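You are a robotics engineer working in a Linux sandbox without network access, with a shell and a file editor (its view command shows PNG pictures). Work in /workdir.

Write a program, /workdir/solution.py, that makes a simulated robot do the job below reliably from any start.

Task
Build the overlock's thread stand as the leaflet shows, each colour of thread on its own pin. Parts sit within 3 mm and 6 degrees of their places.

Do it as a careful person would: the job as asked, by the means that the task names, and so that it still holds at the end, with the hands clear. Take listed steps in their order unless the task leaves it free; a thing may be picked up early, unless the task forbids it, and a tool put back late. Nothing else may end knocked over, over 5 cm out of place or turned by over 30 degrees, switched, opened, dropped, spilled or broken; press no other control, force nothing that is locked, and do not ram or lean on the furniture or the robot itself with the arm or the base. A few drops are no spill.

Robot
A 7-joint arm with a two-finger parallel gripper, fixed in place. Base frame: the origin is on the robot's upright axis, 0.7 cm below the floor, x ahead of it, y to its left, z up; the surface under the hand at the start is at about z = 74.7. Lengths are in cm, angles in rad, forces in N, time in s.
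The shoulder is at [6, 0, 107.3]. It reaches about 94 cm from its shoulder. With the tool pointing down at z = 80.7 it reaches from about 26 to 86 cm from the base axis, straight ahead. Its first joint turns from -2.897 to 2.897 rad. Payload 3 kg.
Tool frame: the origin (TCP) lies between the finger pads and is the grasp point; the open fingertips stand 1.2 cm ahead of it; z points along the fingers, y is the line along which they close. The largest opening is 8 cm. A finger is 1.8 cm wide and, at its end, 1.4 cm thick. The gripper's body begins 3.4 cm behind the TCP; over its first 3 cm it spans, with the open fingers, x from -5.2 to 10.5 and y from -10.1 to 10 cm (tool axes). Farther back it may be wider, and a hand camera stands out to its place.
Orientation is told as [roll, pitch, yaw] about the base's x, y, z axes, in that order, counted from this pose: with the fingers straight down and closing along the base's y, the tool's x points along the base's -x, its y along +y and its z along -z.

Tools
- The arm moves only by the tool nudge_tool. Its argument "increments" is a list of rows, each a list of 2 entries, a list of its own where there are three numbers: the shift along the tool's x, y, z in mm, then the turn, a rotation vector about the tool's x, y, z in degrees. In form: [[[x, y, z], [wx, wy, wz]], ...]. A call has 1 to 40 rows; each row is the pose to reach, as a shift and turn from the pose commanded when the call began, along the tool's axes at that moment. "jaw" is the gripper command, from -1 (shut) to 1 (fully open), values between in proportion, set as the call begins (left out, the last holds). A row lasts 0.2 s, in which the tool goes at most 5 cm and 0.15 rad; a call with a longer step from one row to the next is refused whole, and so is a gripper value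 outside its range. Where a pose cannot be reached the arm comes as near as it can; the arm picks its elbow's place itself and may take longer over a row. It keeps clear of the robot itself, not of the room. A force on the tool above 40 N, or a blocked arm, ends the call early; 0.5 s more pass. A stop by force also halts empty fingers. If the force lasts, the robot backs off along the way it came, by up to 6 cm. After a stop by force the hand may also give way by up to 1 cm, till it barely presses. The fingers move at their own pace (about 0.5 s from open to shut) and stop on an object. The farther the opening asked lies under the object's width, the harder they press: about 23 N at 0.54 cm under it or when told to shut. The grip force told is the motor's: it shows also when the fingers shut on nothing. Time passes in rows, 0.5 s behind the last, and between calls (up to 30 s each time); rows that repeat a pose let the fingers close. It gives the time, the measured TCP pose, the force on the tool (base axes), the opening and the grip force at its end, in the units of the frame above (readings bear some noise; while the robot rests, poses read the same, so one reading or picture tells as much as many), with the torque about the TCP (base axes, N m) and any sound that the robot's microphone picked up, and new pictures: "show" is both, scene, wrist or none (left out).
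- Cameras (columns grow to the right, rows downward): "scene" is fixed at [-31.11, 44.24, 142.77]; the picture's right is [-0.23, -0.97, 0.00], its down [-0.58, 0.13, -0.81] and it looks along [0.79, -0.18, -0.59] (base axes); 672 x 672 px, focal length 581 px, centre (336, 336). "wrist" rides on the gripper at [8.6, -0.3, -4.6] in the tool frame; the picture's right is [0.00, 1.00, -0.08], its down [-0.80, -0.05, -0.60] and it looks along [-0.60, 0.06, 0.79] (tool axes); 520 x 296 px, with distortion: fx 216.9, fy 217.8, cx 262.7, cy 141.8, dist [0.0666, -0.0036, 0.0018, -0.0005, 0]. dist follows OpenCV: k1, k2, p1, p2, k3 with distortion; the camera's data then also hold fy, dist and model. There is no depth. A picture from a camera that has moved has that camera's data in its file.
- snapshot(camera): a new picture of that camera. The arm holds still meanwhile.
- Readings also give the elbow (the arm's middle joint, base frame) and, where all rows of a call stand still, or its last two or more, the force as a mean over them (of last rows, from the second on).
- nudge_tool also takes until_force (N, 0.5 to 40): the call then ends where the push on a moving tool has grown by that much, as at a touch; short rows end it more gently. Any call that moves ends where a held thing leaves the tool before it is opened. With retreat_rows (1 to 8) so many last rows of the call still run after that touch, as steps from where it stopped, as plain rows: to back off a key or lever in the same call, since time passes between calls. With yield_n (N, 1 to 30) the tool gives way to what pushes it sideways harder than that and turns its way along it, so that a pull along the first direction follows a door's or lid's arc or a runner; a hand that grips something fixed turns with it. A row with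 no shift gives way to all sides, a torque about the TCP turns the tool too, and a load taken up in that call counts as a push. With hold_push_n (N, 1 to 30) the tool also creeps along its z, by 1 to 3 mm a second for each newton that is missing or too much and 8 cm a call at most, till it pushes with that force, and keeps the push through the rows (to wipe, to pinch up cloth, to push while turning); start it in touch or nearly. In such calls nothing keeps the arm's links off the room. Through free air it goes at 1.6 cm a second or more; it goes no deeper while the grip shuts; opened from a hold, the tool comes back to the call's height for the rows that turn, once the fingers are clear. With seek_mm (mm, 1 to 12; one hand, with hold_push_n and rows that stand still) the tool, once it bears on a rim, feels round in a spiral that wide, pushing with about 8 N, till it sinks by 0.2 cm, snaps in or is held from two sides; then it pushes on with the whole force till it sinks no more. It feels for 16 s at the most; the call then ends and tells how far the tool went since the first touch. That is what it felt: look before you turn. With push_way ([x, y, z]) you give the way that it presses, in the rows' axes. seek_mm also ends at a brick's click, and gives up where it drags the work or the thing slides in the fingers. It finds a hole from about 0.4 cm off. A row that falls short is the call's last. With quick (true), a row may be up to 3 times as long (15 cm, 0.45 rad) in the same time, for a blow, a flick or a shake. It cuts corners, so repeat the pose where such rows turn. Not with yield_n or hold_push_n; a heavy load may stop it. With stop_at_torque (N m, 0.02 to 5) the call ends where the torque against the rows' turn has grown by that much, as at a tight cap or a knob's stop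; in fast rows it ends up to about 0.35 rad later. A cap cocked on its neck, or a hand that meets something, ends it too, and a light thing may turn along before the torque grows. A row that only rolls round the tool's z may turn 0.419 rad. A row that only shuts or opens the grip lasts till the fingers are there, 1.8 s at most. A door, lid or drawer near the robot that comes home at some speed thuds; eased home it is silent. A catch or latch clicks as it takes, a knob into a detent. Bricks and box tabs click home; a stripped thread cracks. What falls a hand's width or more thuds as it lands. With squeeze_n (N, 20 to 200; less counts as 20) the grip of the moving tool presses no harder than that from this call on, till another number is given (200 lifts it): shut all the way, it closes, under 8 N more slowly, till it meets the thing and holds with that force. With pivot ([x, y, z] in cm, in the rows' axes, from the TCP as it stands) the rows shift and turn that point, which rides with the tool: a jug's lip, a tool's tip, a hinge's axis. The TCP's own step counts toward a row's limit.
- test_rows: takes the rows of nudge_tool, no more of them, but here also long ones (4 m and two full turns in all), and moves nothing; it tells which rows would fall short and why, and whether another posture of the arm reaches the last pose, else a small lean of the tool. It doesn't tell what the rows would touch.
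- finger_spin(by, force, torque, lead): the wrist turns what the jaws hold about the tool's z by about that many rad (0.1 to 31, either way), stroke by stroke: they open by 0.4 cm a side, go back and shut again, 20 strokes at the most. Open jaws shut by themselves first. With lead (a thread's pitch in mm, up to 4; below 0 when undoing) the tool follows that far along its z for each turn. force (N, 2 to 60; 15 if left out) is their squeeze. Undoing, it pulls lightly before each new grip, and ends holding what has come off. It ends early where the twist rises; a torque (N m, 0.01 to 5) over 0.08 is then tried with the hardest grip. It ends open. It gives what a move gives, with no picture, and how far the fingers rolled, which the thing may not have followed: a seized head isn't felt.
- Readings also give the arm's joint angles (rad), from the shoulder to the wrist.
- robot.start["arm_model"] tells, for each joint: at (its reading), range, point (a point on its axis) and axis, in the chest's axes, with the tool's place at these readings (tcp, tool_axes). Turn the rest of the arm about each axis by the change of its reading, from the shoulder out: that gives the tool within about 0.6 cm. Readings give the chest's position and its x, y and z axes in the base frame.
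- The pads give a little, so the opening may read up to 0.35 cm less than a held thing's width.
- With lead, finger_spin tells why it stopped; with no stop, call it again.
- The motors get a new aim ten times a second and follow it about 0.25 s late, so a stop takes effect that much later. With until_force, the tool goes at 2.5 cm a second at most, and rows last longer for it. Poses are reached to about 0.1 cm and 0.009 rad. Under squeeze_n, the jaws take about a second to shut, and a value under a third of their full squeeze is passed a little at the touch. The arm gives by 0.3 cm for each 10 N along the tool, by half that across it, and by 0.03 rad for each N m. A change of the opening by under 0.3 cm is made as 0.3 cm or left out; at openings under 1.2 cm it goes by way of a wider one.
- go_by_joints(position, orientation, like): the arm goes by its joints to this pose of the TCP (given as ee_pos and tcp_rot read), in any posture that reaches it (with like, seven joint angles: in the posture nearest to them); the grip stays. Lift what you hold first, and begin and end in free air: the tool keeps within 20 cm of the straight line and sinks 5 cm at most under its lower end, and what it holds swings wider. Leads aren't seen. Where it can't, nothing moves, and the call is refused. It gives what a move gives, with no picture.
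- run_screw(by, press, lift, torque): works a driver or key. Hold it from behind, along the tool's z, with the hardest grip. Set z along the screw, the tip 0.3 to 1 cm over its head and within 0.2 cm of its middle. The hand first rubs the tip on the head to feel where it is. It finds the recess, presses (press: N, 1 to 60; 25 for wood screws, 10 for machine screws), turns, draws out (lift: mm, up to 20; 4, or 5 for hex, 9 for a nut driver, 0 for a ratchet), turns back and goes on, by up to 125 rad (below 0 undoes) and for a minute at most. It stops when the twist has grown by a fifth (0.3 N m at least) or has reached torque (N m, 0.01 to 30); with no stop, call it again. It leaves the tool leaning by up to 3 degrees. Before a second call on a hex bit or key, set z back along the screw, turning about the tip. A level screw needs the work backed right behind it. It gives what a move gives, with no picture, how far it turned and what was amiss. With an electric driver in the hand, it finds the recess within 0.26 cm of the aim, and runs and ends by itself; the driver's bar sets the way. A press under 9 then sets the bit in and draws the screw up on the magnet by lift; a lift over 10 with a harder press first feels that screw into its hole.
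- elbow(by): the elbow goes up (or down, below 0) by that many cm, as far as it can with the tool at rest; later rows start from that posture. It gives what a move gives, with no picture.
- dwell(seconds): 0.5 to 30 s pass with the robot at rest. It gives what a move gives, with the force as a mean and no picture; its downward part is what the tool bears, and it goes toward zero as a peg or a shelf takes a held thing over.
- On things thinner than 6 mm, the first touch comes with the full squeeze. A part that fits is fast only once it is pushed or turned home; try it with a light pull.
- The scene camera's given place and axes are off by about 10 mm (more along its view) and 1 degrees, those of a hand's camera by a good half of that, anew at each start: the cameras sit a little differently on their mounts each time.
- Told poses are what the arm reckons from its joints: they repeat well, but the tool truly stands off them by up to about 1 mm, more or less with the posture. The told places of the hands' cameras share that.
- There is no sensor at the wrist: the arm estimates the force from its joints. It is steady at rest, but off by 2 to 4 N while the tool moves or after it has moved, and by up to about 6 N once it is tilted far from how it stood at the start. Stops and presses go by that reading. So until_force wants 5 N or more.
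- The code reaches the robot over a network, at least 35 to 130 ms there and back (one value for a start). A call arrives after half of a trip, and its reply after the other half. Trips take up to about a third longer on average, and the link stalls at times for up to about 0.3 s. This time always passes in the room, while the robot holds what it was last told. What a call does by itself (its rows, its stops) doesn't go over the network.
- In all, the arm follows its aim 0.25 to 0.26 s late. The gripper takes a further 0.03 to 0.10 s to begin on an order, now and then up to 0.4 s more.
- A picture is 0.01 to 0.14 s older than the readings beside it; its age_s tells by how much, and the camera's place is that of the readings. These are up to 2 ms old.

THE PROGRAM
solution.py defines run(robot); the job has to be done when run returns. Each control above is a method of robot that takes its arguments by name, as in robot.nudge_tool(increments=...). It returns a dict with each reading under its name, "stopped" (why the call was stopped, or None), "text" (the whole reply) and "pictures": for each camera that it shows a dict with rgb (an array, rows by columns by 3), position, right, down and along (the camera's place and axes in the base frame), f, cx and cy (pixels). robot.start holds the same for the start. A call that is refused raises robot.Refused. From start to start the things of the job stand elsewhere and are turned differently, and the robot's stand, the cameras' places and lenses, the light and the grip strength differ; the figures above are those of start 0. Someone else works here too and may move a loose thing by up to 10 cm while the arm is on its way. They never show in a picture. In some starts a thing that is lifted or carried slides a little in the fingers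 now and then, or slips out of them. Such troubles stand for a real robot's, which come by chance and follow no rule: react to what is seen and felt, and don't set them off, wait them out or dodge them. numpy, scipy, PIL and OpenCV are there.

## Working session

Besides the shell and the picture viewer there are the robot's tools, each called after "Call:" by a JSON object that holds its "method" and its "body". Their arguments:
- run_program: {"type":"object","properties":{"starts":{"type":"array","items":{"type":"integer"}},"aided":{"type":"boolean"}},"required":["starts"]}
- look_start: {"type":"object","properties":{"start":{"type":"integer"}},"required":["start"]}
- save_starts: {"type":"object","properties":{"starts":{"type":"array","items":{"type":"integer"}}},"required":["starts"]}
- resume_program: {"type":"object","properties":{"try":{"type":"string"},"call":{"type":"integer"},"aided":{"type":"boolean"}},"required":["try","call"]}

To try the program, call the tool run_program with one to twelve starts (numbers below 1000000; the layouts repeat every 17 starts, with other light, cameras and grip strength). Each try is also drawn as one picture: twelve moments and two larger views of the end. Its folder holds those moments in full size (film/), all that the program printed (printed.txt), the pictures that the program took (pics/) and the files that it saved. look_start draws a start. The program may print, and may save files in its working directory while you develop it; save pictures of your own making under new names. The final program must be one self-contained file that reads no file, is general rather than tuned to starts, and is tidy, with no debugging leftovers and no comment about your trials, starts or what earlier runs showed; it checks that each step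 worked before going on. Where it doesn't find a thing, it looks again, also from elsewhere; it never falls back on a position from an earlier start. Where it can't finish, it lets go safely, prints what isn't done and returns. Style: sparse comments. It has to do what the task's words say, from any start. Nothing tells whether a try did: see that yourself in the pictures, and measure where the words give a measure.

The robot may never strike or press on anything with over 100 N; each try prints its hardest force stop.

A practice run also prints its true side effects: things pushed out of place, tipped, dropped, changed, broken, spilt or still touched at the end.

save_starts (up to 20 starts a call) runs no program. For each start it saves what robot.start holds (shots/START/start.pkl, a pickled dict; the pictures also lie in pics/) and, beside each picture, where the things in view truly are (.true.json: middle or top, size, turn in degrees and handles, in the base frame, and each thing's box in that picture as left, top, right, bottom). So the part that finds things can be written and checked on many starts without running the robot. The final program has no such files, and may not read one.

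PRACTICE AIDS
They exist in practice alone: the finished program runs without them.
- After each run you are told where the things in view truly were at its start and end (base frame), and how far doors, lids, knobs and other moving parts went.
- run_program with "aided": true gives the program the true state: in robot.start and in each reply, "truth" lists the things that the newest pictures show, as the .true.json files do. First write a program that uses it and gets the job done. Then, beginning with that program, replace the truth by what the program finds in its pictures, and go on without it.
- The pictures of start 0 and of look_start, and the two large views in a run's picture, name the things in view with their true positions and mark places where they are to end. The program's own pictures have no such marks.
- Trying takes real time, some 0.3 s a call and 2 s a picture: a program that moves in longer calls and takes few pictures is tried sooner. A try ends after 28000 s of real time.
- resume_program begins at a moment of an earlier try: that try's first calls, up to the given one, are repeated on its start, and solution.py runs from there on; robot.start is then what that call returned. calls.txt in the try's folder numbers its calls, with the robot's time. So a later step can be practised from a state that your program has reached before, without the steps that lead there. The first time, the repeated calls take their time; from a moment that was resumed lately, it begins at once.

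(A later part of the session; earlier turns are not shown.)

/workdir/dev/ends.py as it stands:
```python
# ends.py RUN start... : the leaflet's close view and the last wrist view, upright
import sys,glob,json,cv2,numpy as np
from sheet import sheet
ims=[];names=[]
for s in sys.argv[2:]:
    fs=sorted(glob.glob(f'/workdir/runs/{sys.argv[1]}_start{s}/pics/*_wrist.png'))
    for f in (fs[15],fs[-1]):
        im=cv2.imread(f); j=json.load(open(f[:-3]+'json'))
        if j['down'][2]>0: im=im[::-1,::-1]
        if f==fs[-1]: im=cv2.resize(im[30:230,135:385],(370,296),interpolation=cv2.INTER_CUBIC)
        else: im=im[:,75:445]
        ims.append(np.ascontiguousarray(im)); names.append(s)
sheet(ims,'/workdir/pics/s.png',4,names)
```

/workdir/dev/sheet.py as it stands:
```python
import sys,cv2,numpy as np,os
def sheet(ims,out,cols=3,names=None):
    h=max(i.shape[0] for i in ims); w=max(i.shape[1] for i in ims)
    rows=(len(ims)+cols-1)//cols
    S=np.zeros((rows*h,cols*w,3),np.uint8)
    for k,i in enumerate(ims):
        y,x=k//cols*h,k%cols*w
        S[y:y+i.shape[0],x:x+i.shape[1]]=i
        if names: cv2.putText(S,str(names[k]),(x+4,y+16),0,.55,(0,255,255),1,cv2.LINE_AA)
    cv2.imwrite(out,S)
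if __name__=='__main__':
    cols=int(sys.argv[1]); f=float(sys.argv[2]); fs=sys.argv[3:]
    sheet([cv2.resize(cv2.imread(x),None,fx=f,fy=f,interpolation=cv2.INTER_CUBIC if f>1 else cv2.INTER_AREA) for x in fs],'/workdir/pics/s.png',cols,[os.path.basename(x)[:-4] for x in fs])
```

Call:
{"method": "run_program", "body": {"starts": [190,191,192,193,194,195,196,197,198,199,200,201]}}

```text
start 190: the program ran to its end; ended at 853 s after 438 calls; force stops 0; side effects: none; picture: runs/037_start190/film.png
truly, at the start (base frame, cm): thread stand base middle [54.4, 35.8, 77.4], turned -53.0 degrees; cone dish middle [20.4, 30.8, 73.7], turned 143.0 degrees; cone adapter middle [45.4, 8.9, 75.2], turned -119.0 degrees; overlock cone middle [68.5, 0.0, 77.9], turned 104.0 degrees; cone dish middle [34.6, 20.8, 73.7], turned 115.0 degrees; overlock cone middle [55.3, -3.0, 77.9], turned 56.0 degrees; cone dish middle [37.4, 51.2, 73.7], turned 76.0 degrees; cone adapter middle [34.2, 35.5, 75.2], turned 178.0 degrees; overlock cone middle [74.5, -12.6, 77.9], turned -120.0 degrees; cone dish middle [11.6, 42.3, 73.7], turned -42.0 degrees; cone adapter middle [60.9, 2.3, 75.2], turned -29.0 degrees; overlock cone middle [41.8, 15.2, 77.9], turned 105.0 degrees; square mast middle [74.1, 17.6, 84.4], turned 43.0 degrees; thread guide arm middle [49.8, 20.4, 74.2], turned -44.0 degrees
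truly, at the end (base frame, cm): thread stand base middle [54.4, 35.8, 77.4], turned -53.0 degrees; cone dish middle [45.9, 43.9, 75.1], turned 150.0 degrees; overlock cone middle [46.0, 43.9, 79.7], turned 111.0 degrees; cone dish middle [59.8, 25.6, 75.1], turned 122.0 degrees; overlock cone middle [50.6, 37.8, 79.7], turned -12.0 degrees; cone dish middle [55.2, 31.7, 75.1], turned -171.0 degrees; overlock cone middle [55.2, 31.7, 79.7], turned 37.0 degrees; cone dish middle [50.6, 37.8, 75.1], turned -50.0 degrees; overlock cone middle [59.8, 25.6, 79.7], turned 98.0 degrees; square mast middle [57.2, 38.0, 85.0], turned 37.0 degrees; thread guide arm middle [54.8, 36.2, 94.1], turned -53.0 degrees; leaflet middle [59.2, 60.8, 86.8], turned -52.0 degrees
The leaflet shows: yellow, blue, red, white
The thread stand is built.

start 191: the program ran to its end; ended at 758 s after 398 calls; force stops 0; side effects: none; picture: runs/037_start191/film.png
truly, at the start (base frame, cm): thread stand base middle [45.9, 65.7, 77.5], turned -52.0 degrees; cone dish middle [23.4, 49.3, 73.9], turned 18.0 degrees; cone adapter middle [21.8, 60.7, 75.3], turned 173.0 degrees; overlock cone middle [64.3, 20.4, 78.0], turned -130.0 degrees; cone dish middle [13.6, 51.9, 73.9], turned 14.0 degrees; cone adapter middle [23.8, 66.0, 75.3], turned 45.0 degrees; overlock cone middle [56.0, 42.9, 78.0], turned 47.0 degrees; cone dish middle [5.0, 66.8, 73.9], turned 61.0 degrees; cone adapter middle [36.2, 44.2, 75.3], turned 14.0 degrees; overlock cone middle [59.8, 31.4, 78.0], turned -76.0 degrees; cone dish middle [25.8, 79.2, 73.9], turned 76.0 degrees; cone adapter middle [71.3, 47.2, 75.3], turned -142.0 degrees; overlock cone middle [49.3, 30.5, 78.0], turned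 70.0 degrees; square mast middle [68.1, 56.7, 84.6], turned -14.0 degrees; thread guide arm middle [38.7, 52.3, 74.4], turned -27.0 degrees
truly, at the end (base frame, cm): thread stand base middle [45.9, 65.7, 77.5], turned -52.0 degrees; cone dish middle [37.4, 73.6, 75.2], turned 11.0 degrees; overlock cone middle [37.3, 73.7, 79.8], turned -137.0 degrees; cone dish middle [42.0, 67.5, 75.2], turned 7.0 degrees; overlock cone middle [42.2, 67.5, 79.8], turned -80.0 degrees; cone dish middle [46.7, 61.6, 75.2], turned 52.0 degrees; overlock cone middle [46.8, 61.6, 79.8], turned -83.0 degrees; cone dish middle [51.5, 55.5, 75.2], turned 24.0 degrees; overlock cone middle [51.5, 55.5, 79.8], turned 34.0 degrees; square mast middle [48.7, 67.8, 85.2], turned -52.0 degrees; thread guide arm middle [46.3, 66.0, 94.3], turned -52.0 degrees
The leaflet shows: yellow, red, blue, white
The thread stand is built.

start 192: the program ran to its end; ended at 817 s after 435 calls; force stops 0; side effects: none; picture: runs/037_start192/film.png
truly, at the start (base frame, cm): thread stand base middle [70.3, 29.4, 78.0], turned -65.0 degrees; cone dish middle [51.2, 40.6, 74.2], turned 66.0 degrees; cone adapter middle [41.1, 52.8, 75.7], turned 165.0 degrees; overlock cone middle [86.3, -16.3, 78.6], turned -124.0 degrees; cone dish middle [34.9, 40.3, 74.2], turned -36.0 degrees; cone adapter middle [32.1, 51.3, 75.7], turned 90.0 degrees; overlock cone middle [43.3, 18.3, 78.6], turned -30.0 degrees; cone dish middle [40.2, 25.7, 74.2], turned 6.0 degrees; cone adapter middle [70.8, -0.1, 75.7], turned -26.0 degrees; overlock cone middle [90.4, 7.8, 78.6], turned 59.0 degrees; cone dish middle [54.9, 55.5, 74.2], turned -50.0 degrees; cone adapter middle [50.3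, 32.4, 75.7], turned 17.0 degrees; overlock cone middle [58.5, -0.1, 78.6], turned 113.0 degrees; square mast middle [80.1, 5.3, 85.6], turned 142.0 degrees; thread guide arm middle [61.6, 17.0, 74.7], turned -38.0 degrees; leaflet middle [74.8, 59.2, 87.5], turned -54.0 degrees
truly, at the end (base frame, cm): thread stand base middle [70.3, 29.4, 78.0], turned -65.0 degrees; cone dish middle [70.3, 24.9, 75.6], turned 62.0 degrees; overlock cone middle [63.4, 39.6, 80.5], turned 142.0 degrees; cone dish middle [63.3, 39.6, 75.6], turned -41.0 degrees; overlock cone middle [66.9, 32.2, 80.5], turned -125.0 degrees; cone dish middle [73.7, 17.4, 75.6], turned 2.0 degrees; overlock cone middle [70.2, 24.8, 80.5], turned 174.0 degrees; cone dish middle [66.8, 32.2, 75.6], turned -55.0 degrees; overlock cone middle [73.7, 17.5, 80.5], turned 19.0 degrees; square mast middle [73.7, 31.0, 86.2], turned -65.0 degrees; thread guide arm middle [70.8, 29.6, 95.9], turned -65.0 degrees
The leaflet shows: yellow, blue, red, white
The adapter has to be found again.
The thread stand is built.

start 193: the program ran to its end; ended at 830 s after 429 calls; force stops 0; side effects: none; picture: runs/037_start193/film.png
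truly, at the start (base frame, cm): thread stand base middle [51.8, 43.5, 78.9], turned -43.0 degrees; cone dish middle [20.7, 66.9, 75.2], turned -149.0 degrees; cone adapter middle [34.6, 17.5, 76.7], turned 26.0 degrees; overlock cone middle [25.6, 33.6, 79.5], turned -136.0 degrees; cone dish middle [5.8, 52.5, 75.2], turned -9.0 degrees; cone adapter middle [33.8, 46.0, 76.7], turned -4.0 degrees; overlock cone middle [44.6, 24.2, 79.5], turned -90.0 degrees; cone dish middle [28.2, 55.0, 75.2], turned 52.0 degrees; cone adapter middle [66.9, 4.7, 76.7], turned -140.0 degrees; overlock cone middle [58.3, 9.7, 79.5], turned -16.0 degrees; cone dish middle [40.5, 71.9, 75.2], turned 127.0 degrees; cone adapter middle [55.1, -1.5, 76.7], turned 63.0 degrees; overlock cone middle [73.7, 31.9, 79.5], turned 97.0 degrees; square mast middle [68.2, 21.8, 86.2], turned 65.0 degrees; thread guide arm middle [44.9, 34.0, 75.7], turned -31.0 degrees
truly, at the end (base frame, cm): thread stand base middle [51.8, 43.5, 78.9], turned -43.0 degrees; cone dish middle [53.4, 39.4, 76.6], turned -146.0 degrees; overlock cone middle [41.9, 50.3, 81.3], turned -134.0 degrees; cone dish middle [41.9, 50.3, 76.6], turned -7.0 degrees; overlock cone middle [47.7, 45.0, 81.3], turned -43.0 degrees; cone dish middle [47.6, 44.9, 76.6], turned 54.0 degrees; overlock cone middle [53.4, 39.5, 81.3], turned 0.0 degrees; cone dish middle [59.2, 34.0, 76.6], turned -156.0 degrees; cone adapter middle [47.6, 44.9, 78.5], turned 112.0 degrees; overlock cone middle [59.2, 34.1, 81.3], turned -36.0 degrees; square mast middle [54.3, 46.2, 86.8], turned -43.0 degrees; thread guide arm middle [52.2, 44.0, 96.2], turned -43.0 degrees
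The leaflet shows: yellow, red, blue, white
The dish has to be found again.
The thread stand is built.

start 194: the program ran to its end; ended at 795 s after 431 calls; force stops 0; side effects: none; picture: runs/037_start194/film.png
truly, at the start (base frame, cm): thread stand base middle [41.6, 61.3, 79.3], turned -44.0 degrees; cone dish middle [19.9, 74.4, 75.4], turned -170.0 degrees; cone adapter middle [21.8, 46.6, 77.0], turned -76.0 degrees; overlock cone middle [39.8, 32.6, 79.9], turned -152.0 degrees; cone dish middle [6.1, 71.3, 75.4], turned 63.0 degrees; cone adapter middle [20.3, 37.7, 77.0], turned 177.0 degrees; overlock cone middle [54.9, 27.3, 79.9], turned -59.0 degrees; cone dish middle [2.1, 53.0, 75.4], turned -29.0 degrees; cone adapter middle [56.3, 18.2, 77.0], turned 65.0 degrees; overlock cone middle [33.1, 40.8, 79.9], turned 72.0 degrees; cone dish middle [13.5, 43.1, 75.4], turned 91.0 degrees; cone adapter middle [51.5, 37.5, 77.0], turned 101.0 degrees; overlock cone middle [73.0, 40.7, 79.9], turned -21.0 degrees; square mast middle [63.8, 48.4, 86.9], turned 124.0 degrees; thread guide arm middle [34.2, 50.8, 76.0], turned -41.0 degrees
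truly, at the end (base frame, cm): thread stand base middle [41.6, 61.3, 79.3], turned -44.0 degrees; cone dish middle [49.1, 51.4, 76.9], turned -169.0 degrees; overlock cone middle [31.4, 68.5, 81.8], turned -152.0 degrees; cone dish middle [43.2, 57.1, 76.9], turned -40.0 degrees; overlock cone middle [37.4, 62.8, 81.8], turned -88.0 degrees; cone dish middle [37.3, 62.8, 76.9], turned -28.0 degrees; overlock cone middle [43.2, 57.1, 81.8], turned 163.0 degrees; cone dish middle [31.4, 68.5, 76.9], turned 92.0 degrees; overlock cone middle [49.1, 51.4, 81.8], turned 70.0 degrees; square mast middle [44.3, 64.0, 87.5], turned 136.0 degrees; thread guide arm middle [42.1, 61.7, 97.2], turned -44.0 degrees
The leaflet shows: yellow, red, blue, white
The dish has to be found again.
The thread stand is built.

start 195: the program ran to its end; ended at 792 s after 440 calls; force stops 0; side effects: none; picture: runs/037_start195/film.png
truly, at the start (base frame, cm): thread stand base middle [55.9, 59.4, 78.4], turned -35.0 degrees; cone dish middle [5.3, 56.6, 74.6], turned 24.0 degrees; cone adapter middle [25.0, 73.9, 76.1], turned -92.0 degrees; overlock cone middle [78.7, 21.0, 79.0], turned 74.0 degrees; cone dish middle [33.3, 39.1, 74.6], turned -115.0 degrees; cone adapter middle [20.5, 44.2, 76.1], turned 77.0 degrees; overlock cone middle [72.3, 37.5, 79.0], turned 61.0 degrees; cone dish middle [34.4, 82.0, 74.6], turned 57.0 degrees; cone adapter middle [47.8, 29.2, 76.1], turned 17.0 degrees; overlock cone middle [65.5, 29.2, 79.0], turned 84.0 degrees; cone dish middle [16.6, 73.4, 74.6], turned 177.0 degrees; cone adapter middle [32.3, 67.0, 76.1], turned 18.0 degrees; overlock cone middle [61.2, 19.8, 79.0], turned -160.0 degrees; square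 mast middle [82.5, 49.7, 85.9], turned 108.0 degrees; thread guide arm middle [47.2, 46.0, 75.1], turned -42.0 degrees
truly, at the end (base frame, cm): thread stand base middle [55.9, 59.4, 78.4], turned -35.0 degrees; cone dish middle [51.4, 60.1, 76.0], turned 18.0 degrees; overlock cone middle [44.8, 64.9, 80.9], turned 68.0 degrees; cone dish middle [44.8, 64.8, 76.0], turned -120.0 degrees; overlock cone middle [51.4, 60.2, 80.9], turned 69.0 degrees; cone dish middle [64.7, 50.8, 76.0], turned -24.0 degrees; overlock cone middle [58.1, 55.4, 80.9], turned 34.0 degrees; cone dish middle [58.1, 55.5, 76.0], turned 172.0 degrees; overlock cone middle [64.8, 50.8, 80.9], turned -120.0 degrees; square mast middle [58.0, 62.5, 86.6], turned 145.0 degrees; thread guide arm middle [56.2, 59.9, 96.2], turned -35.0 degrees
The leaflet shows: yellow, red, blue, white
The adapter has to be found again.
The thread stand is built.

start 196: the program ran to its end; ended at 890 s after 428 calls; force stops 0; side effects: none; picture: runs/037_start196/film.png
truly, at the start (base frame, cm): thread stand base middle [71.6, 24.7, 78.7], turned -43.0 degrees; cone dish middle [45.3, 51.3, 74.7], turned -78.0 degrees; cone adapter middle [47.4, 10.9, 76.4], turned -79.0 degrees; overlock cone middle [48.2, 4.2, 79.3], turned 58.0 degrees; cone dish middle [49.9, 43.5, 74.7], turned 117.0 degrees; cone adapter middle [74.0, 0.3, 76.4], turned 26.0 degrees; overlock cone middle [77.2, -27.2, 79.3], turned 80.0 degrees; cone dish middle [43.5, 37.9, 74.7], turned -97.0 degrees; cone adapter middle [65.7, -7.9, 76.4], turned -141.0 degrees; overlock cone middle [70.0, -12.4, 79.3], turned 160.0 degrees; cone dish middle [38.5, 19.6, 74.7], turned -62.0 degrees; cone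 adapter middle [72.4, -17.9, 76.4], turned 92.0 degrees; overlock cone middle [92.6, -8.0, 79.3], turned 143.0 degrees; square mast middle [86.5, 4.7, 86.4], turned -21.0 degrees; thread guide arm middle [58.9, 16.2, 75.3], turned -66.0 degrees
truly, at the end (base frame, cm): thread stand base middle [71.6, 24.7, 78.7], turned -43.0 degrees; cone dish middle [79.5, 14.8, 76.2], turned 179.0 degrees; overlock cone middle [60.8, 31.8, 81.2], turned 60.0 degrees; cone dish middle [73.3, 20.4, 76.2], turned 120.0 degrees; overlock cone middle [67.2, 26.1, 81.2], turned 37.0 degrees; cone dish middle [67.2, 26.1, 76.2], turned -95.0 degrees; overlock cone middle [73.4, 20.5, 81.2], turned 163.0 degrees; cone dish middle [61.0, 31.8, 76.2], turned -60.0 degrees; overlock cone middle [79.4, 14.7, 81.2], turned 108.0 degrees; square mast middle [74.2, 27.6, 87.1], turned -133.0 degrees; thread guide arm middle [72.0, 25.2, 97.0], turned -43.0 degrees
The leaflet shows: yellow, blue, red, white
The white cone has slipped out.
The white cone has to be found again.
The thread stand is built.

start 197: the program ran to its end; ended at 762 s after 409 calls; force stops 0; side effects: none; picture: runs/037_start197/film.png
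truly, at the start (base frame, cm): thread stand base middle [74.4, 23.8, 78.0], turned -66.0 degrees; cone dish middle [49.0, 38.6, 74.1], turned 131.0 degrees; cone adapter middle [40.7, 30.4, 75.7], turned 89.0 degrees; overlock cone middle [79.1, -9.7, 78.6], turned 100.0 degrees; cone dish middle [33.5, 44.8, 74.1], turned -34.0 degrees; cone adapter middle [78.2, 3.3, 75.7], turned -144.0 degrees; overlock cone middle [92.4, 19.6, 78.6], turned -99.0 degrees; cone dish middle [56.3, 46.7, 74.1], turned -40.0 degrees; cone adapter middle [55.4, 0.5, 75.7], turned -68.0 degrees; overlock cone middle [51.7, 14.5, 78.6], turned 34.0 degrees; cone dish middle [45.4, 23.9, 74.1], turned 116.0 degrees; cone adapter middle [89.4, -9.9, 75.7], turned -12.0 degrees; overlock cone middle [70.5, -12.9, 78.6], turned -130.0 degrees; square mast middle [90.4, 3.3, 85.6], turned 47.0 degrees; thread guide arm middle [62.7, 17.6, 74.6], turned -47.0 degrees
truly, at the end (base frame, cm): thread stand base middle [74.4, 23.8, 78.0], turned -66.0 degrees; cone dish middle [74.2, 19.3, 75.6], turned -115.0 degrees; overlock cone middle [67.7, 34.5, 80.5], turned 104.0 degrees; cone dish middle [70.9, 26.8, 75.6], turned -40.0 degrees; overlock cone middle [70.8, 26.9, 80.5], turned 129.0 degrees; cone dish middle [77.5, 11.7, 75.6], turned -47.0 degrees; overlock cone middle [74.2, 19.3, 80.5], turned 28.0 degrees; cone dish middle [67.6, 34.4, 75.6], turned 110.0 degrees; overlock cone middle [77.5, 11.8, 80.5], turned -167.0 degrees; square mast middle [77.8, 25.4, 86.3], turned 114.0 degrees; thread guide arm middle [74.9, 24.1, 96.1], turned -66.0 degrees
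The leaflet shows: yellow, red, blue, white
The thread stand is built.

start 198: the program ran to its end; ended at 857 s after 470 calls; force stops 0; side effects: none; picture: runs/037_start198/film.png
truly, at the start (base frame, cm): thread stand base middle [42.1, 52.3, 77.4], turned -21.0 degrees; cone dish middle [16.4, 50.8, 73.6], turned -20.0 degrees; cone adapter middle [9.6, 67.6, 75.1], turned -154.0 degrees; overlock cone middle [60.5, 8.3, 78.0], turned 156.0 degrees; cone dish middle [5.9, 56.5, 73.6], turned -99.0 degrees; cone adapter middle [20.4, 30.4, 75.1], turned 54.0 degrees; overlock cone middle [40.5, 16.9, 78.0], turned -89.0 degrees; cone dish middle [18.2, 71.5, 73.6], turned 139.0 degrees; cone adapter middle [25.8, 35.3, 75.1], turned -9.0 degrees; overlock cone middle [67.8, 42.4, 78.0], turned 145.0 degrees; cone dish middle [14.2, 40.0, 73.6], turned 12.0 degrees; cone adapter middle [34.8, 26.5, 75.1], turned -156.0 degrees; overlock cone middle [50.7, 21.0, 78.0], turned -115.0 degrees; square mast middle [60.1, 35.8, 84.8], turned 124.0 degrees; thread guide arm middle [36.3, 38.2, 74.1], turned -38.0 degrees
truly, at the end (base frame, cm): thread stand base middle [42.1, 52.3, 77.4], turned -21.0 degrees; cone dish middle [37.7, 51.9, 75.0], turned -27.0 degrees; overlock cone middle [30.2, 54.7, 79.8], turned 76.0 degrees; cone dish middle [45.2, 49.0, 75.0], turned -105.0 degrees; overlock cone middle [37.8, 51.9, 79.8], turned -95.0 degrees; cone dish middle [52.8, 46.3, 75.0], turned 28.0 degrees; overlock cone middle [45.2, 49.1, 79.8], turned 94.0 degrees; cone dish middle [30.2, 54.7, 75.0], turned 126.0 degrees; overlock cone middle [52.7, 46.3, 79.8], turned -121.0 degrees; square mast middle [43.4, 55.8, 85.4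], turned 69.0 degrees; thread guide arm middle [42.3, 52.9, 95.0], turned -21.0 degrees
The leaflet shows: yellow, red, blue, white
The dish has to be found again.
The adapter has slipped out.
The adapter has to be found again.
The guide arm has slipped out.
The guide arm has to be found again.
The thread stand is built.

start 199: the program ran to its end; ended at 743 s after 399 calls; force stops 0; side effects: none; picture: runs/037_start199/film.png
truly, at the start (base frame, cm): thread stand base middle [13.9, 76.4, 77.3], turned 148.0 degrees; cone dish middle [3.7, 58.4, 73.9], turned -43.0 degrees; cone adapter middle [22.7, 39.0, 75.3], turned -16.0 degrees; overlock cone middle [39.5, 62.9, 77.9], turned 86.0 degrees; cone dish middle [-5.9, 80.3, 73.9], turned 50.0 degrees; cone adapter middle [6.9, 68.0, 75.3], turned 49.0 degrees; overlock cone middle [61.4, 52.1, 77.9], turned 22.0 degrees; cone dish middle [-7.4, 58.1, 73.9], turned 91.0 degrees; cone adapter middle [14.0, 43.7, 75.3], turned 159.0 degrees; overlock cone middle [38.3, 55.0, 77.9], turned 28.0 degrees; cone dish middle [-2.7, 71.5, 73.9], turned -153.0 degrees; cone adapter middle [21.7, 47.8, 75.3], turned 14.0 degrees; overlock cone middle [63.8, 33.9, 77.9], turned -115.0 degrees; square mast middle [49.5, 49.8, 84.0], turned 55.0 degrees; thread guide arm middle [23.2, 57.8, 74.4], turned -40.0 degrees; mast block middle [49.5, 49.8, 74.8], turned -26.0 degrees
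truly, at the end (base frame, cm): thread stand base middle [13.9, 76.4, 77.3], turned 148.0 degrees; cone dish middle [24.0, 72.1, 75.2], turned -46.0 degrees; overlock cone middle [23.9, 72.0, 79.5], turned -96.0 degrees; cone dish middle [5.7, 83.6, 75.2], turned 108.0 degrees; overlock cone middle [17.7, 76.0, 79.5], turned 19.0 degrees; cone dish middle [17.9, 76.0, 75.2], turned 89.0 degrees; overlock cone middle [11.7, 79.8, 79.5], turned -139.0 degrees; cone dish middle [11.8, 79.8, 75.2], turned -35.0 degrees; overlock cone middle [5.7, 83.7, 79.5], turned -72.0 degrees; square mast middle [12.1, 73.5, 84.6], turned -122.0 degrees; thread guide arm middle [13.6, 75.9, 93.1], turned 148.0 degrees
The leaflet shows: yellow, red, blue, white
The thread stand is built.

start 200: the program ran to its end; ended at 794 s after 417 calls; force stops 0; side effects: none; picture: runs/037_start200/film.png
truly, at the start (base frame, cm): thread stand base middle [59.5, 35.4, 78.1], turned -58.0 degrees; cone dish middle [31.1, 44.4, 74.1], turned -141.0 degrees; cone adapter middle [27.2, 38.1, 75.7], turned 81.0 degrees; overlock cone middle [67.3, 7.5, 78.7], turned -166.0 degrees; cone dish middle [19.5, 43.8, 74.1], turned -64.0 degrees; cone adapter middle [37.1, 16.4, 75.7], turned 167.0 degrees; overlock cone middle [59.6, 14.4, 78.7], turned -59.0 degrees; cone dish middle [26.1, 57.9, 74.1], turned 30.0 degrees; cone adapter middle [26.3, 29.2, 75.7], turned -145.0 degrees; overlock cone middle [45.8, 12.8, 78.7], turned 90.0 degrees; cone dish middle [47.1, 61.1, 74.1], turned -150.0 degrees; cone adapter middle [61.4, -1.5, 75.7], turned 180.0 degrees; overlock cone middle [86.0, 9.7, 78.7], turned -146.0 degrees; square mast middle [72.7, 16.6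, 85.9], turned -53.0 degrees; thread guide arm middle [46.5, 28.8, 74.6], turned -40.0 degrees
truly, at the end (base frame, cm): thread stand base middle [59.5, 35.4, 78.1], turned -58.0 degrees; cone dish middle [64.5, 23.6, 75.6], turned 130.0 degrees; overlock cone middle [51.2, 45.1, 80.6], turned -59.0 degrees; cone dish middle [51.2, 45.1, 75.6], turned -63.0 degrees; overlock cone middle [55.6, 38.0, 80.6], turned 3.0 degrees; cone dish middle [55.6, 37.9, 75.6], turned 32.0 degrees; overlock cone middle [60.0, 30.8, 80.6], turned -133.0 degrees; cone dish middle [60.0, 30.8, 75.6], turned -148.0 degrees; overlock cone middle [64.5, 23.6, 80.6], turned 111.0 degrees; square mast middle [62.8, 37.5, 86.5], turned -58.0 degrees; thread guide arm middle [60.0, 35.8, 96.5], turned -58.0 degrees
The leaflet shows: yellow, blue, red, white
The thread stand is built.

start 201: the program ran to its end; ended at 750 s after 408 calls; force stops 0; side effects: none; picture: runs/037_start201/film.png
truly, at the start (base frame, cm): thread stand base middle [37.0, 59.0, 78.7], turned 160.0 degrees; cone dish middle [14.3, 59.0, 75.0], turned 137.0 degrees; cone adapter middle [27.1, 30.9, 76.5], turned 111.0 degrees; overlock cone middle [74.7, 49.3, 79.2], turned -77.0 degrees; cone dish middle [6.9, 53.5, 75.0], turned 47.0 degrees; cone adapter middle [44.5, 28.1, 76.5], turned -153.0 degrees; overlock cone middle [57.6, 14.6, 79.2], turned 153.0 degrees; cone dish middle [15.1, 68.5, 75.0], turned 179.0 degrees; cone adapter middle [58.6, 37.2, 76.5], turned 84.0 degrees; overlock cone middle [75.4, 37.4, 79.2], turned 173.0 degrees; cone dish middle [16.7, 46.7, 75.0], turned -51.0 degrees; cone adapter middle [53.3, 47.2, 76.5], turned 100.0 degrees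; overlock cone middle [57.6, 22.6, 79.2], turned 57.0 degrees; square mast middle [64.2, 52.4, 85.7], turned 117.0 degrees; thread guide arm middle [40.0, 43.2, 75.5], turned -24.0 degrees
truly, at the end (base frame, cm): thread stand base middle [37.0, 59.0, 78.7], turned 160.0 degrees; cone dish middle [34.1, 62.1, 76.4], turned 135.0 degrees; overlock cone middle [48.5, 56.7, 81.0], turned -67.0 degrees; cone dish middle [41.3, 59.4, 76.4], turned 42.0 degrees; overlock cone middle [41.3, 59.4, 81.0], turned -138.0 degrees; cone dish middle [27.0, 64.7, 76.4], turned 173.0 degrees; overlock cone middle [34.2, 62.0, 81.0], turned 107.0 degrees; cone dish middle [48.5, 56.7, 76.4], turned -57.0 degrees; overlock cone middle [27.0, 64.7, 81.0], turned 96.0 degrees; square mast middle [35.8, 55.6, 86.3], turned -110.0 degrees; thread guide arm middle [36.8, 58.4, 95.4], turned 160.0 degrees; leaflet middle [36.4, 81.5, 88.3], turned -30.0 degrees
The leaflet shows: yellow, red, blue, white
The dish has to be found again.
The thread stand is built.
```

Call:
{"method": "run_program", "body": {"starts": [202,203,204,205,206]}}

```text
start 202: the program ran to its end; ended at 830 s after 415 calls; force stops 0; side effects: none; picture: runs/038_start202/film.png
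truly, at the start (base frame, cm): thread stand base middle [52.6, 59.8, 77.5], turned -25.0 degrees; cone dish middle [23.9, 75.4, 74.1], turned 177.0 degrees; cone adapter middle [31.6, 48.3, 75.5], turned 45.0 degrees; overlock cone middle [49.7, 31.0, 78.0], turned -56.0 degrees; cone dish middle [28.2, 64.5, 74.1], turned -165.0 degrees; cone adapter middle [59.9, 37.8, 75.5], turned -147.0 degrees; overlock cone middle [81.2, 44.2, 78.0], turned -46.0 degrees; cone dish middle [21.7, 54.6, 74.1], turned -25.0 degrees; cone adapter middle [50.0, 18.4, 75.5], turned 146.0 degrees; overlock cone middle [59.4, 28.1, 78.0], turned 57.0 degrees; cone dish middle [24.5, 40.3, 74.1], turned 90.0 degrees; cone adapter middle [59.3, 13.7, 75.5], turned 37.0 degrees; overlock cone middle [36.1, 41.7, 78.0], turned 99.0 degrees; square mast middle [66.2, 32.4, 84.2], turned 120.0 degrees; thread guide arm middle [46.6, 48.6, 74.5], turned -29.0 degrees; mast block middle [66.2, 32.4, 74.9], turned -60.0 degrees
truly, at the end (base frame, cm): thread stand base middle [52.6, 59.8, 77.5], turned -25.0 degrees; cone dish middle [61.8, 53.6, 75.4], turned -102.0 degrees; overlock cone middle [41.9, 62.8, 79.7], turned -50.0 degrees; cone dish middle [55.2, 56.7, 75.4], turned -159.0 degrees; overlock cone middle [48.7, 59.7, 79.7], turned -26.0 degrees; cone dish middle [48.6, 59.7, 75.4], turned -20.0 degrees; overlock cone middle [55.2, 56.8, 79.7], turned 47.0 degrees; cone dish middle [42.0, 62.7, 75.4], turned 96.0 degrees; overlock cone middle [61.9, 53.7, 79.7], turned -90.0 degrees; square mast middle [54.0, 62.8, 84.8], turned -115.0 degrees; thread guide arm middle [52.9, 60.3, 93.4], turned -25.0 degrees
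The leaflet shows: yellow, blue, red, white
The thread stand is built.

start 203: the program ran to its end; ended at 804 s after 417 calls; force stops 0; side effects: none; picture: runs/038_start203/film.png
truly, at the start (base frame, cm): thread stand base middle [58.6, 35.9, 77.6], turned -52.0 degrees; cone dish middle [23.3, 29.3, 73.6], turned 90.0 degrees; cone adapter middle [45.5, 51.4, 75.3], turned -45.0 degrees; overlock cone middle [71.6, -2.6, 78.2], turned 128.0 degrees; cone dish middle [35.1, 41.1, 73.6], turned 158.0 degrees; cone adapter middle [28.5, 48.1, 75.3], turned -15.0 degrees; overlock cone middle [79.4, 27.4, 78.2], turned 71.0 degrees; cone dish middle [38.5, 52.6, 73.6], turned -76.0 degrees; cone adapter middle [59.9, 9.2, 75.3], turned 66.0 degrees; overlock cone middle [48.9, 11.0, 78.2], turned 51.0 degrees; cone dish middle [32.4, 60.0, 73.6], turned -64.0 degrees; cone adapter middle [40.5, 23.1, 75.3], turned 21.0 degrees; overlock cone middle [87.3, 3.0, 78.2], turned 113.0 degrees; square mast middle [76.3, 10.7, 85.3], turned -56.0 degrees; thread guide arm middle [46.6, 27.9, 74.2], turned -48.0 degrees; mast block middle [76.3, 10.7, 74.6], turned -51.0 degrees
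truly, at the end (base frame, cm): thread stand base middle [58.6, 35.9, 77.6], turned -52.0 degrees; cone dish middle [49.2, 44.6, 75.1], turned 158.0 degrees; overlock cone middle [49.1, 44.5, 80.1], turned 121.0 degrees; cone dish middle [59.5, 31.5, 75.1], turned 150.0 degrees; overlock cone middle [54.4, 38.1, 80.1], turned 109.0 degrees; cone dish middle [64.7, 24.9, 75.1], turned -83.0 degrees; overlock cone middle [59.5, 31.4, 80.1], turned 45.0 degrees; cone dish middle [54.4, 38.0, 75.1], turned -71.0 degrees; overlock cone middle [64.7, 24.9, 80.1], turned 166.0 degrees; square mast middle [61.6, 38.4, 86.0], turned -52.0 degrees; thread guide arm middle [59.0, 36.3, 95.9], turned -52.0 degrees
The leaflet shows: yellow, red, blue, white
The guide arm has to be found again.
The thread stand is built.

start 204: the program ran to its end; ended at 815 s after 433 calls; force stops 0; side effects: none; picture: runs/038_start204/film.png
truly, at the start (base frame, cm): thread stand base middle [63.0, 27.9, 78.6], turned -46.0 degrees; cone dish middle [34.7, 29.8, 75.2], turned 115.0 degrees; cone adapter middle [16.3, 41.1, 76.6], turned -134.0 degrees; overlock cone middle [82.5, 3.6, 79.2], turned 83.0 degrees; cone dish middle [28.4, 55.0, 75.2], turned -166.0 degrees; cone adapter middle [51.5, -7.1, 76.6], turned 103.0 degrees; overlock cone middle [45.3, 9.0, 79.2], turned -38.0 degrees; cone dish middle [39.5, 52.9, 75.2], turned 40.0 degrees; cone adapter middle [31.3, 18.3, 76.6], turned -42.0 degrees; overlock cone middle [73.9, -7.5, 79.2], turned -157.0 degrees; cone dish middle [24.8, 41.2, 75.2], turned 122.0 degrees; cone adapter middle [40.3, 42.9, 76.6], turned 16.0 degrees; overlock cone middle [60.7, 1.7, 79.2], turned -70.0 degrees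; square mast middle [73.8, 8.0, 85.4], turned 31.0 degrees; thread guide arm middle [53.4, 20.3, 75.6], turned -33.0 degrees
truly, at the end (base frame, cm): thread stand base middle [63.0, 27.9, 78.6], turned -46.0 degrees; cone dish middle [54.2, 34.5, 76.5], turned 113.0 degrees; overlock cone middle [54.2, 34.5, 80.8], turned -112.0 degrees; cone dish middle [64.4, 24.0, 76.5], turned -167.0 degrees; overlock cone middle [59.3, 29.3, 80.8], turned -39.0 degrees; cone dish middle [69.5, 18.8, 76.5], turned -53.0 degrees; overlock cone middle [64.4, 24.1, 80.8], turned -128.0 degrees; cone dish middle [59.3, 29.3, 76.5], turned 122.0 degrees; overlock cone middle [69.6, 18.7, 80.8], turned -161.0 degrees; square mast middle [65.4, 30.3, 85.9], turned 134.0 degrees; thread guide arm middle [63.4, 28.3, 94.6], turned -46.0 degrees; mast block middle [73.8, 8.0, 76.0], turned -65.0 degrees
The leaflet shows: yellow, blue, red, white
The dish has to be found again.
The dish has slipped out.
The dish has to be found again.
The thread stand is built.

start 205: the program ran to its end; ended at 816 s after 425 calls; force stops 0; side effects: none; picture: runs/038_start205/film.png
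truly, at the start (base frame, cm): thread stand base middle [52.6, 58.7, 79.4], turned -44.0 degrees; cone dish middle [21.6, 43.7, 75.4], turned 23.0 degrees; cone adapter middle [58.7, 38.4, 77.0], turned 172.0 degrees; overlock cone middle [71.5, 59.4, 80.0], turned 97.0 degrees; cone dish middle [33.4, 72.4, 75.4], turned -14.0 degrees; cone adapter middle [39.9, 32.9, 77.0], turned -155.0 degrees; overlock cone middle [44.9, 27.7, 80.0], turned -87.0 degrees; cone dish middle [30.9, 39.6, 75.4], turned 95.0 degrees; cone adapter middle [26.5, 50.1, 77.0], turned 28.0 degrees; overlock cone middle [68.2, 34.6, 80.0], turned -144.0 degrees; cone dish middle [19.9, 62.4, 75.4], turned 178.0 degrees; cone adapter middle [79.5, 25.2, 77.0], turned -52.0 degrees; overlock cone middle [58.5, 14.6, 80.0], turned -92.0 degrees; square mast middle [77.1, 43.3, 87.2], turned -151.0 degrees; thread guide arm middle [43.6, 49.7, 76.0], turned -36.0 degrees
truly, at the end (base frame, cm): thread stand base middle [52.6, 58.7, 79.4], turned -44.0 degrees; cone dish middle [42.2, 66.0, 76.9], turned 24.0 degrees; overlock cone middle [42.1, 66.1, 82.0], turned 41.0 degrees; cone dish middle [60.3, 48.4, 76.9], turned -13.0 degrees; overlock cone middle [48.1, 60.2, 82.0], turned 34.0 degrees; cone dish middle [48.2, 60.2, 76.9], turned 95.0 degrees; overlock cone middle [54.2, 54.4, 82.0], turned -127.0 degrees; cone dish middle [54.3, 54.3, 76.9], turned 178.0 degrees; overlock cone middle [60.2, 48.5, 82.0], turned 149.0 degrees; square mast middle [55.4, 61.5, 87.9], turned -134.0 degrees; thread guide arm middle [53.1, 59.1, 97.9], turned -44.0 degrees
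The leaflet shows: yellow, blue, red, white
The red cone has slipped out.
The red cone has to be found again.
The thread stand is built.

start 206: the program ran to its end; ended at 792 s after 403 calls; force stops 0; side effects: none; picture: runs/038_start206/film.png
truly, at the start (base frame, cm): thread stand base middle [79.0, -7.0, 78.0], turned -86.0 degrees; cone dish middle [53.4, -26.8, 74.4], turned 180.0 degrees; cone adapter middle [77.5, 12.3, 75.9], turned -168.0 degrees; overlock cone middle [79.1, -44.8, 78.6], turned 144.0 degrees; cone dish middle [77.0, 19.1, 74.4], turned 76.0 degrees; cone adapter middle [49.2, -36.8, 75.9], turned 113.0 degrees; overlock cone middle [57.0, -50.7, 78.6], turned -109.0 degrees; cone dish middle [57.1, 20.7, 74.4], turned -88.0 degrees; cone adapter middle [56.9, -6.9, 75.9], turned -61.0 degrees; overlock cone middle [58.2, -36.5, 78.6], turned -81.0 degrees; cone dish middle [54.9, 9.1, 74.4], turned 161.0 degrees; cone adapter middle [85.6, -27.7, 75.9], turned 159.0 degrees; overlock cone middle [45.1, -42.3, 78.6], turned -141.0 degrees; square mast middle [65.0, -31.3, 85.1], turned 107.0 degrees; thread guide arm middle [64.0, -7.0, 74.9], turned -104.0 degrees
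truly, at the end (base frame, cm): thread stand base middle [79.0, -7.0, 78.0], turned -86.0 degrees; cone dish middle [76.9, -3.3, 75.8], turned -176.0 degrees; overlock cone middle [76.3, 4.4, 80.3], turned 88.0 degrees; cone dish middle [78.0, -18.5, 75.8], turned 81.0 degrees; overlock cone middle [76.9, -3.4, 80.3], turned 135.0 degrees; cone dish middle [77.4, -10.9, 75.8], turned -83.0 degrees; overlock cone middle [77.5, -10.9, 80.3], turned -77.0 degrees; cone dish middle [76.3, 4.3, 75.8], turned 165.0 degrees; overlock cone middle [78.0, -18.5, 80.3], turned -77.0 degrees; square mast middle [82.5, -6.7, 85.7], turned -176.0 degrees; thread guide arm middle [79.5, -6.9, 94.7], turned -86.0 degrees; leaflet middle [100.4, 8.0, 87.2], turned -96.0 degrees
The leaflet shows: yellow, red, blue, white
The thread stand is built.
```

```bash
cd /workdir/dev && sed -i "s/sheet(ims,'\/workdir\/pics\/s.png',4,names)/sheet([cv2.resize(i,None,fx=.72,fy=.72,interpolation=cv2.INTER_AREA) for i in ims],'\/workdir\/pics\/s.png',6,names)/" ends.py && python ends.py '03[78]' $(seq 190 206)
```

```text
(no output)
```

View /workdir/pics/s.png

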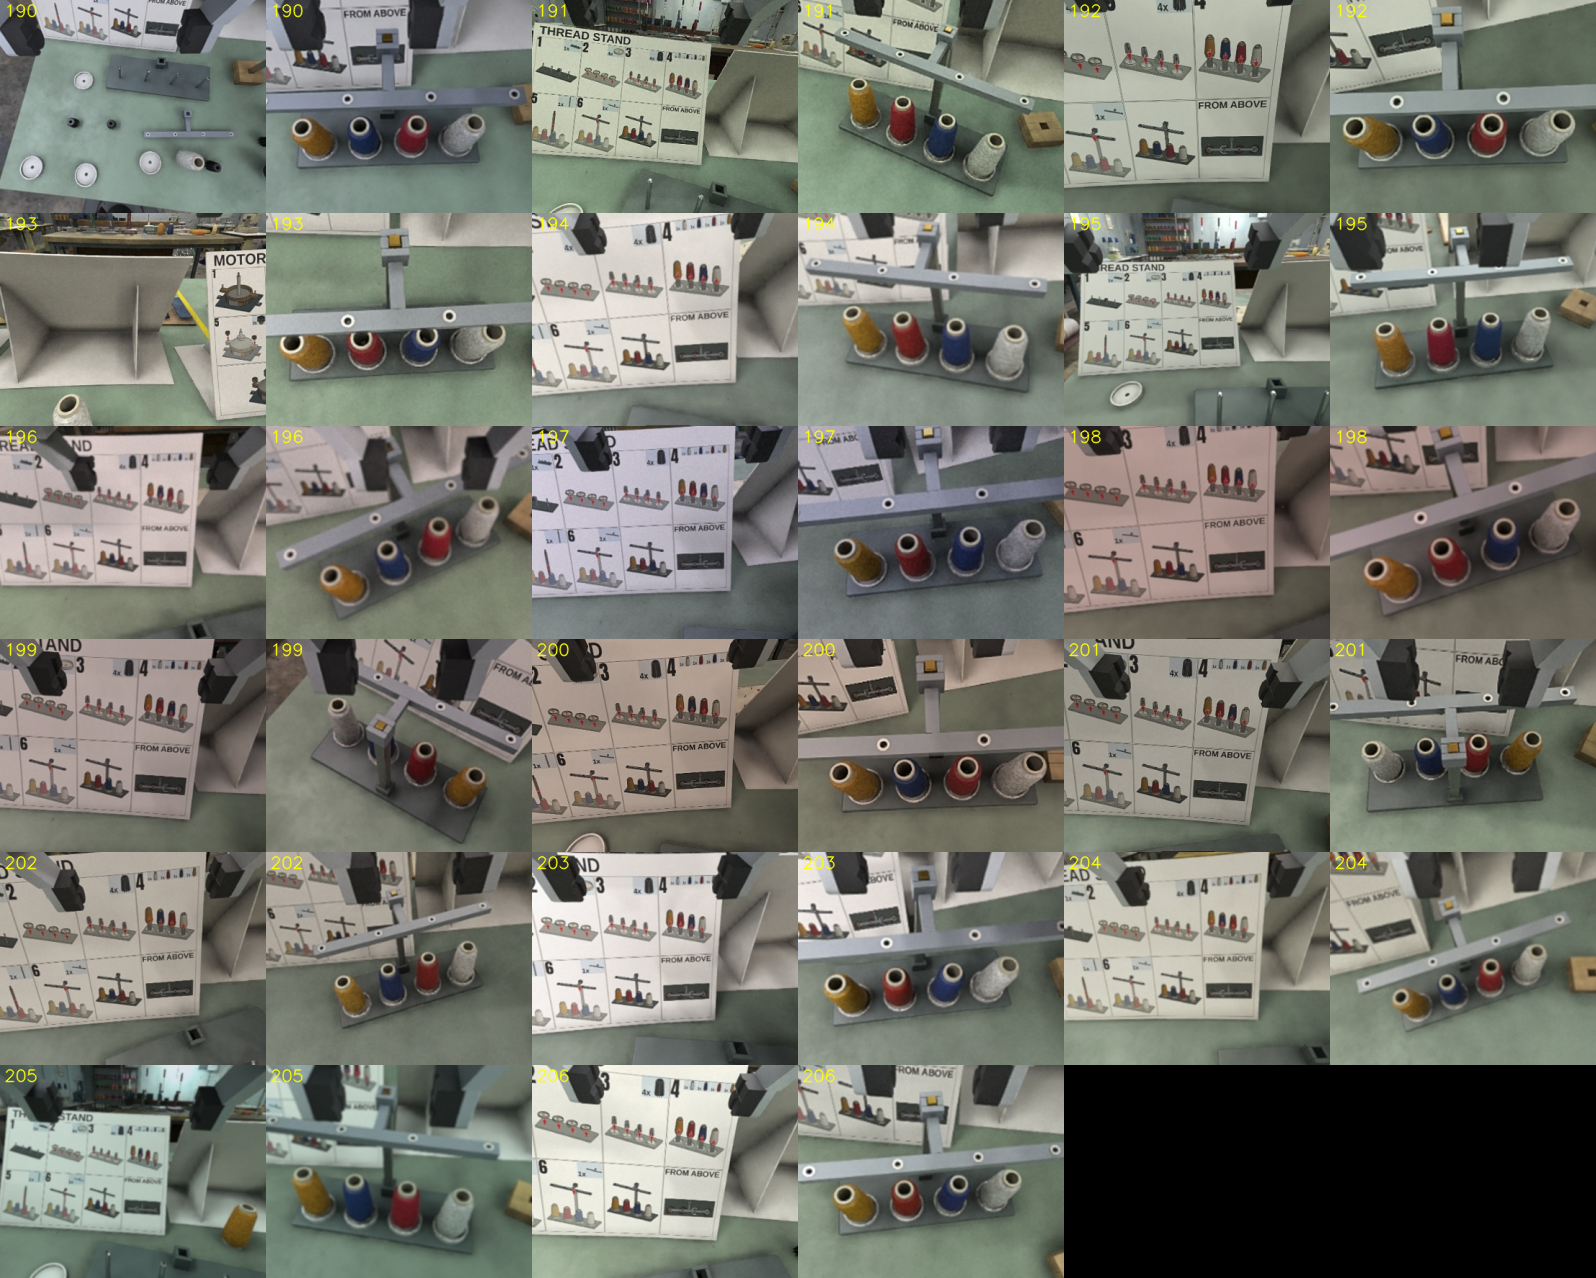

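```bash
cd /workdir && cmp solution.py bak/solution_037.py && echo same && wc -l solution.py && python3 -m py_compile solution.py && echo compiled && grep -nE "open\(|pickle|imwrite|np\.save|np\.load|truth" solution.py | head; ls runs/037_start193 runs/037_start193/pics | head -60; cat runs/037_start193/printed.txt | head -40
```

```text
runs/037_start193:
calls.txt
film
film.png
pics
printed.txt
solution.py

runs/037_start193/pics:
000_scene.json
000_scene.png
000_wrist.json
000_wrist.png
007_wrist.json
007_wrist.png
013_wrist.json
013_wrist.png
018_wrist.json
018_wrist.png
023_wrist.json
023_wrist.png
028_wrist.json
028_wrist.png
033_wrist.json
033_wrist.png
038_wrist.json
038_wrist.png
043_wrist.json
043_wrist.png
048_wrist.json
048_wrist.png
053_wrist.json
053_wrist.png
058_wrist.json
058_wrist.png
064_wrist.json
064_wrist.png
067_wrist.json
067_wrist.png
069_wrist.json
069_wrist.png
073_wrist.json
073_wrist.png
075_wrist.json
075_wrist.png
080_wrist.json
080_wrist.png
090_wrist.json
090_wrist.png
093_wrist.json
093_wrist.png
097_wrist.json
097_wrist.png
102_wrist.json
102_wrist.png
108_wrist.json
108_wrist.png
117_wrist.json
117_wrist.png
120_wrist.json
The leaflet shows: yellow, red, blue, white
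The dish has to be found again.
The thread stand is built.cmp: bak/solution_037.py: No such file or directory
```

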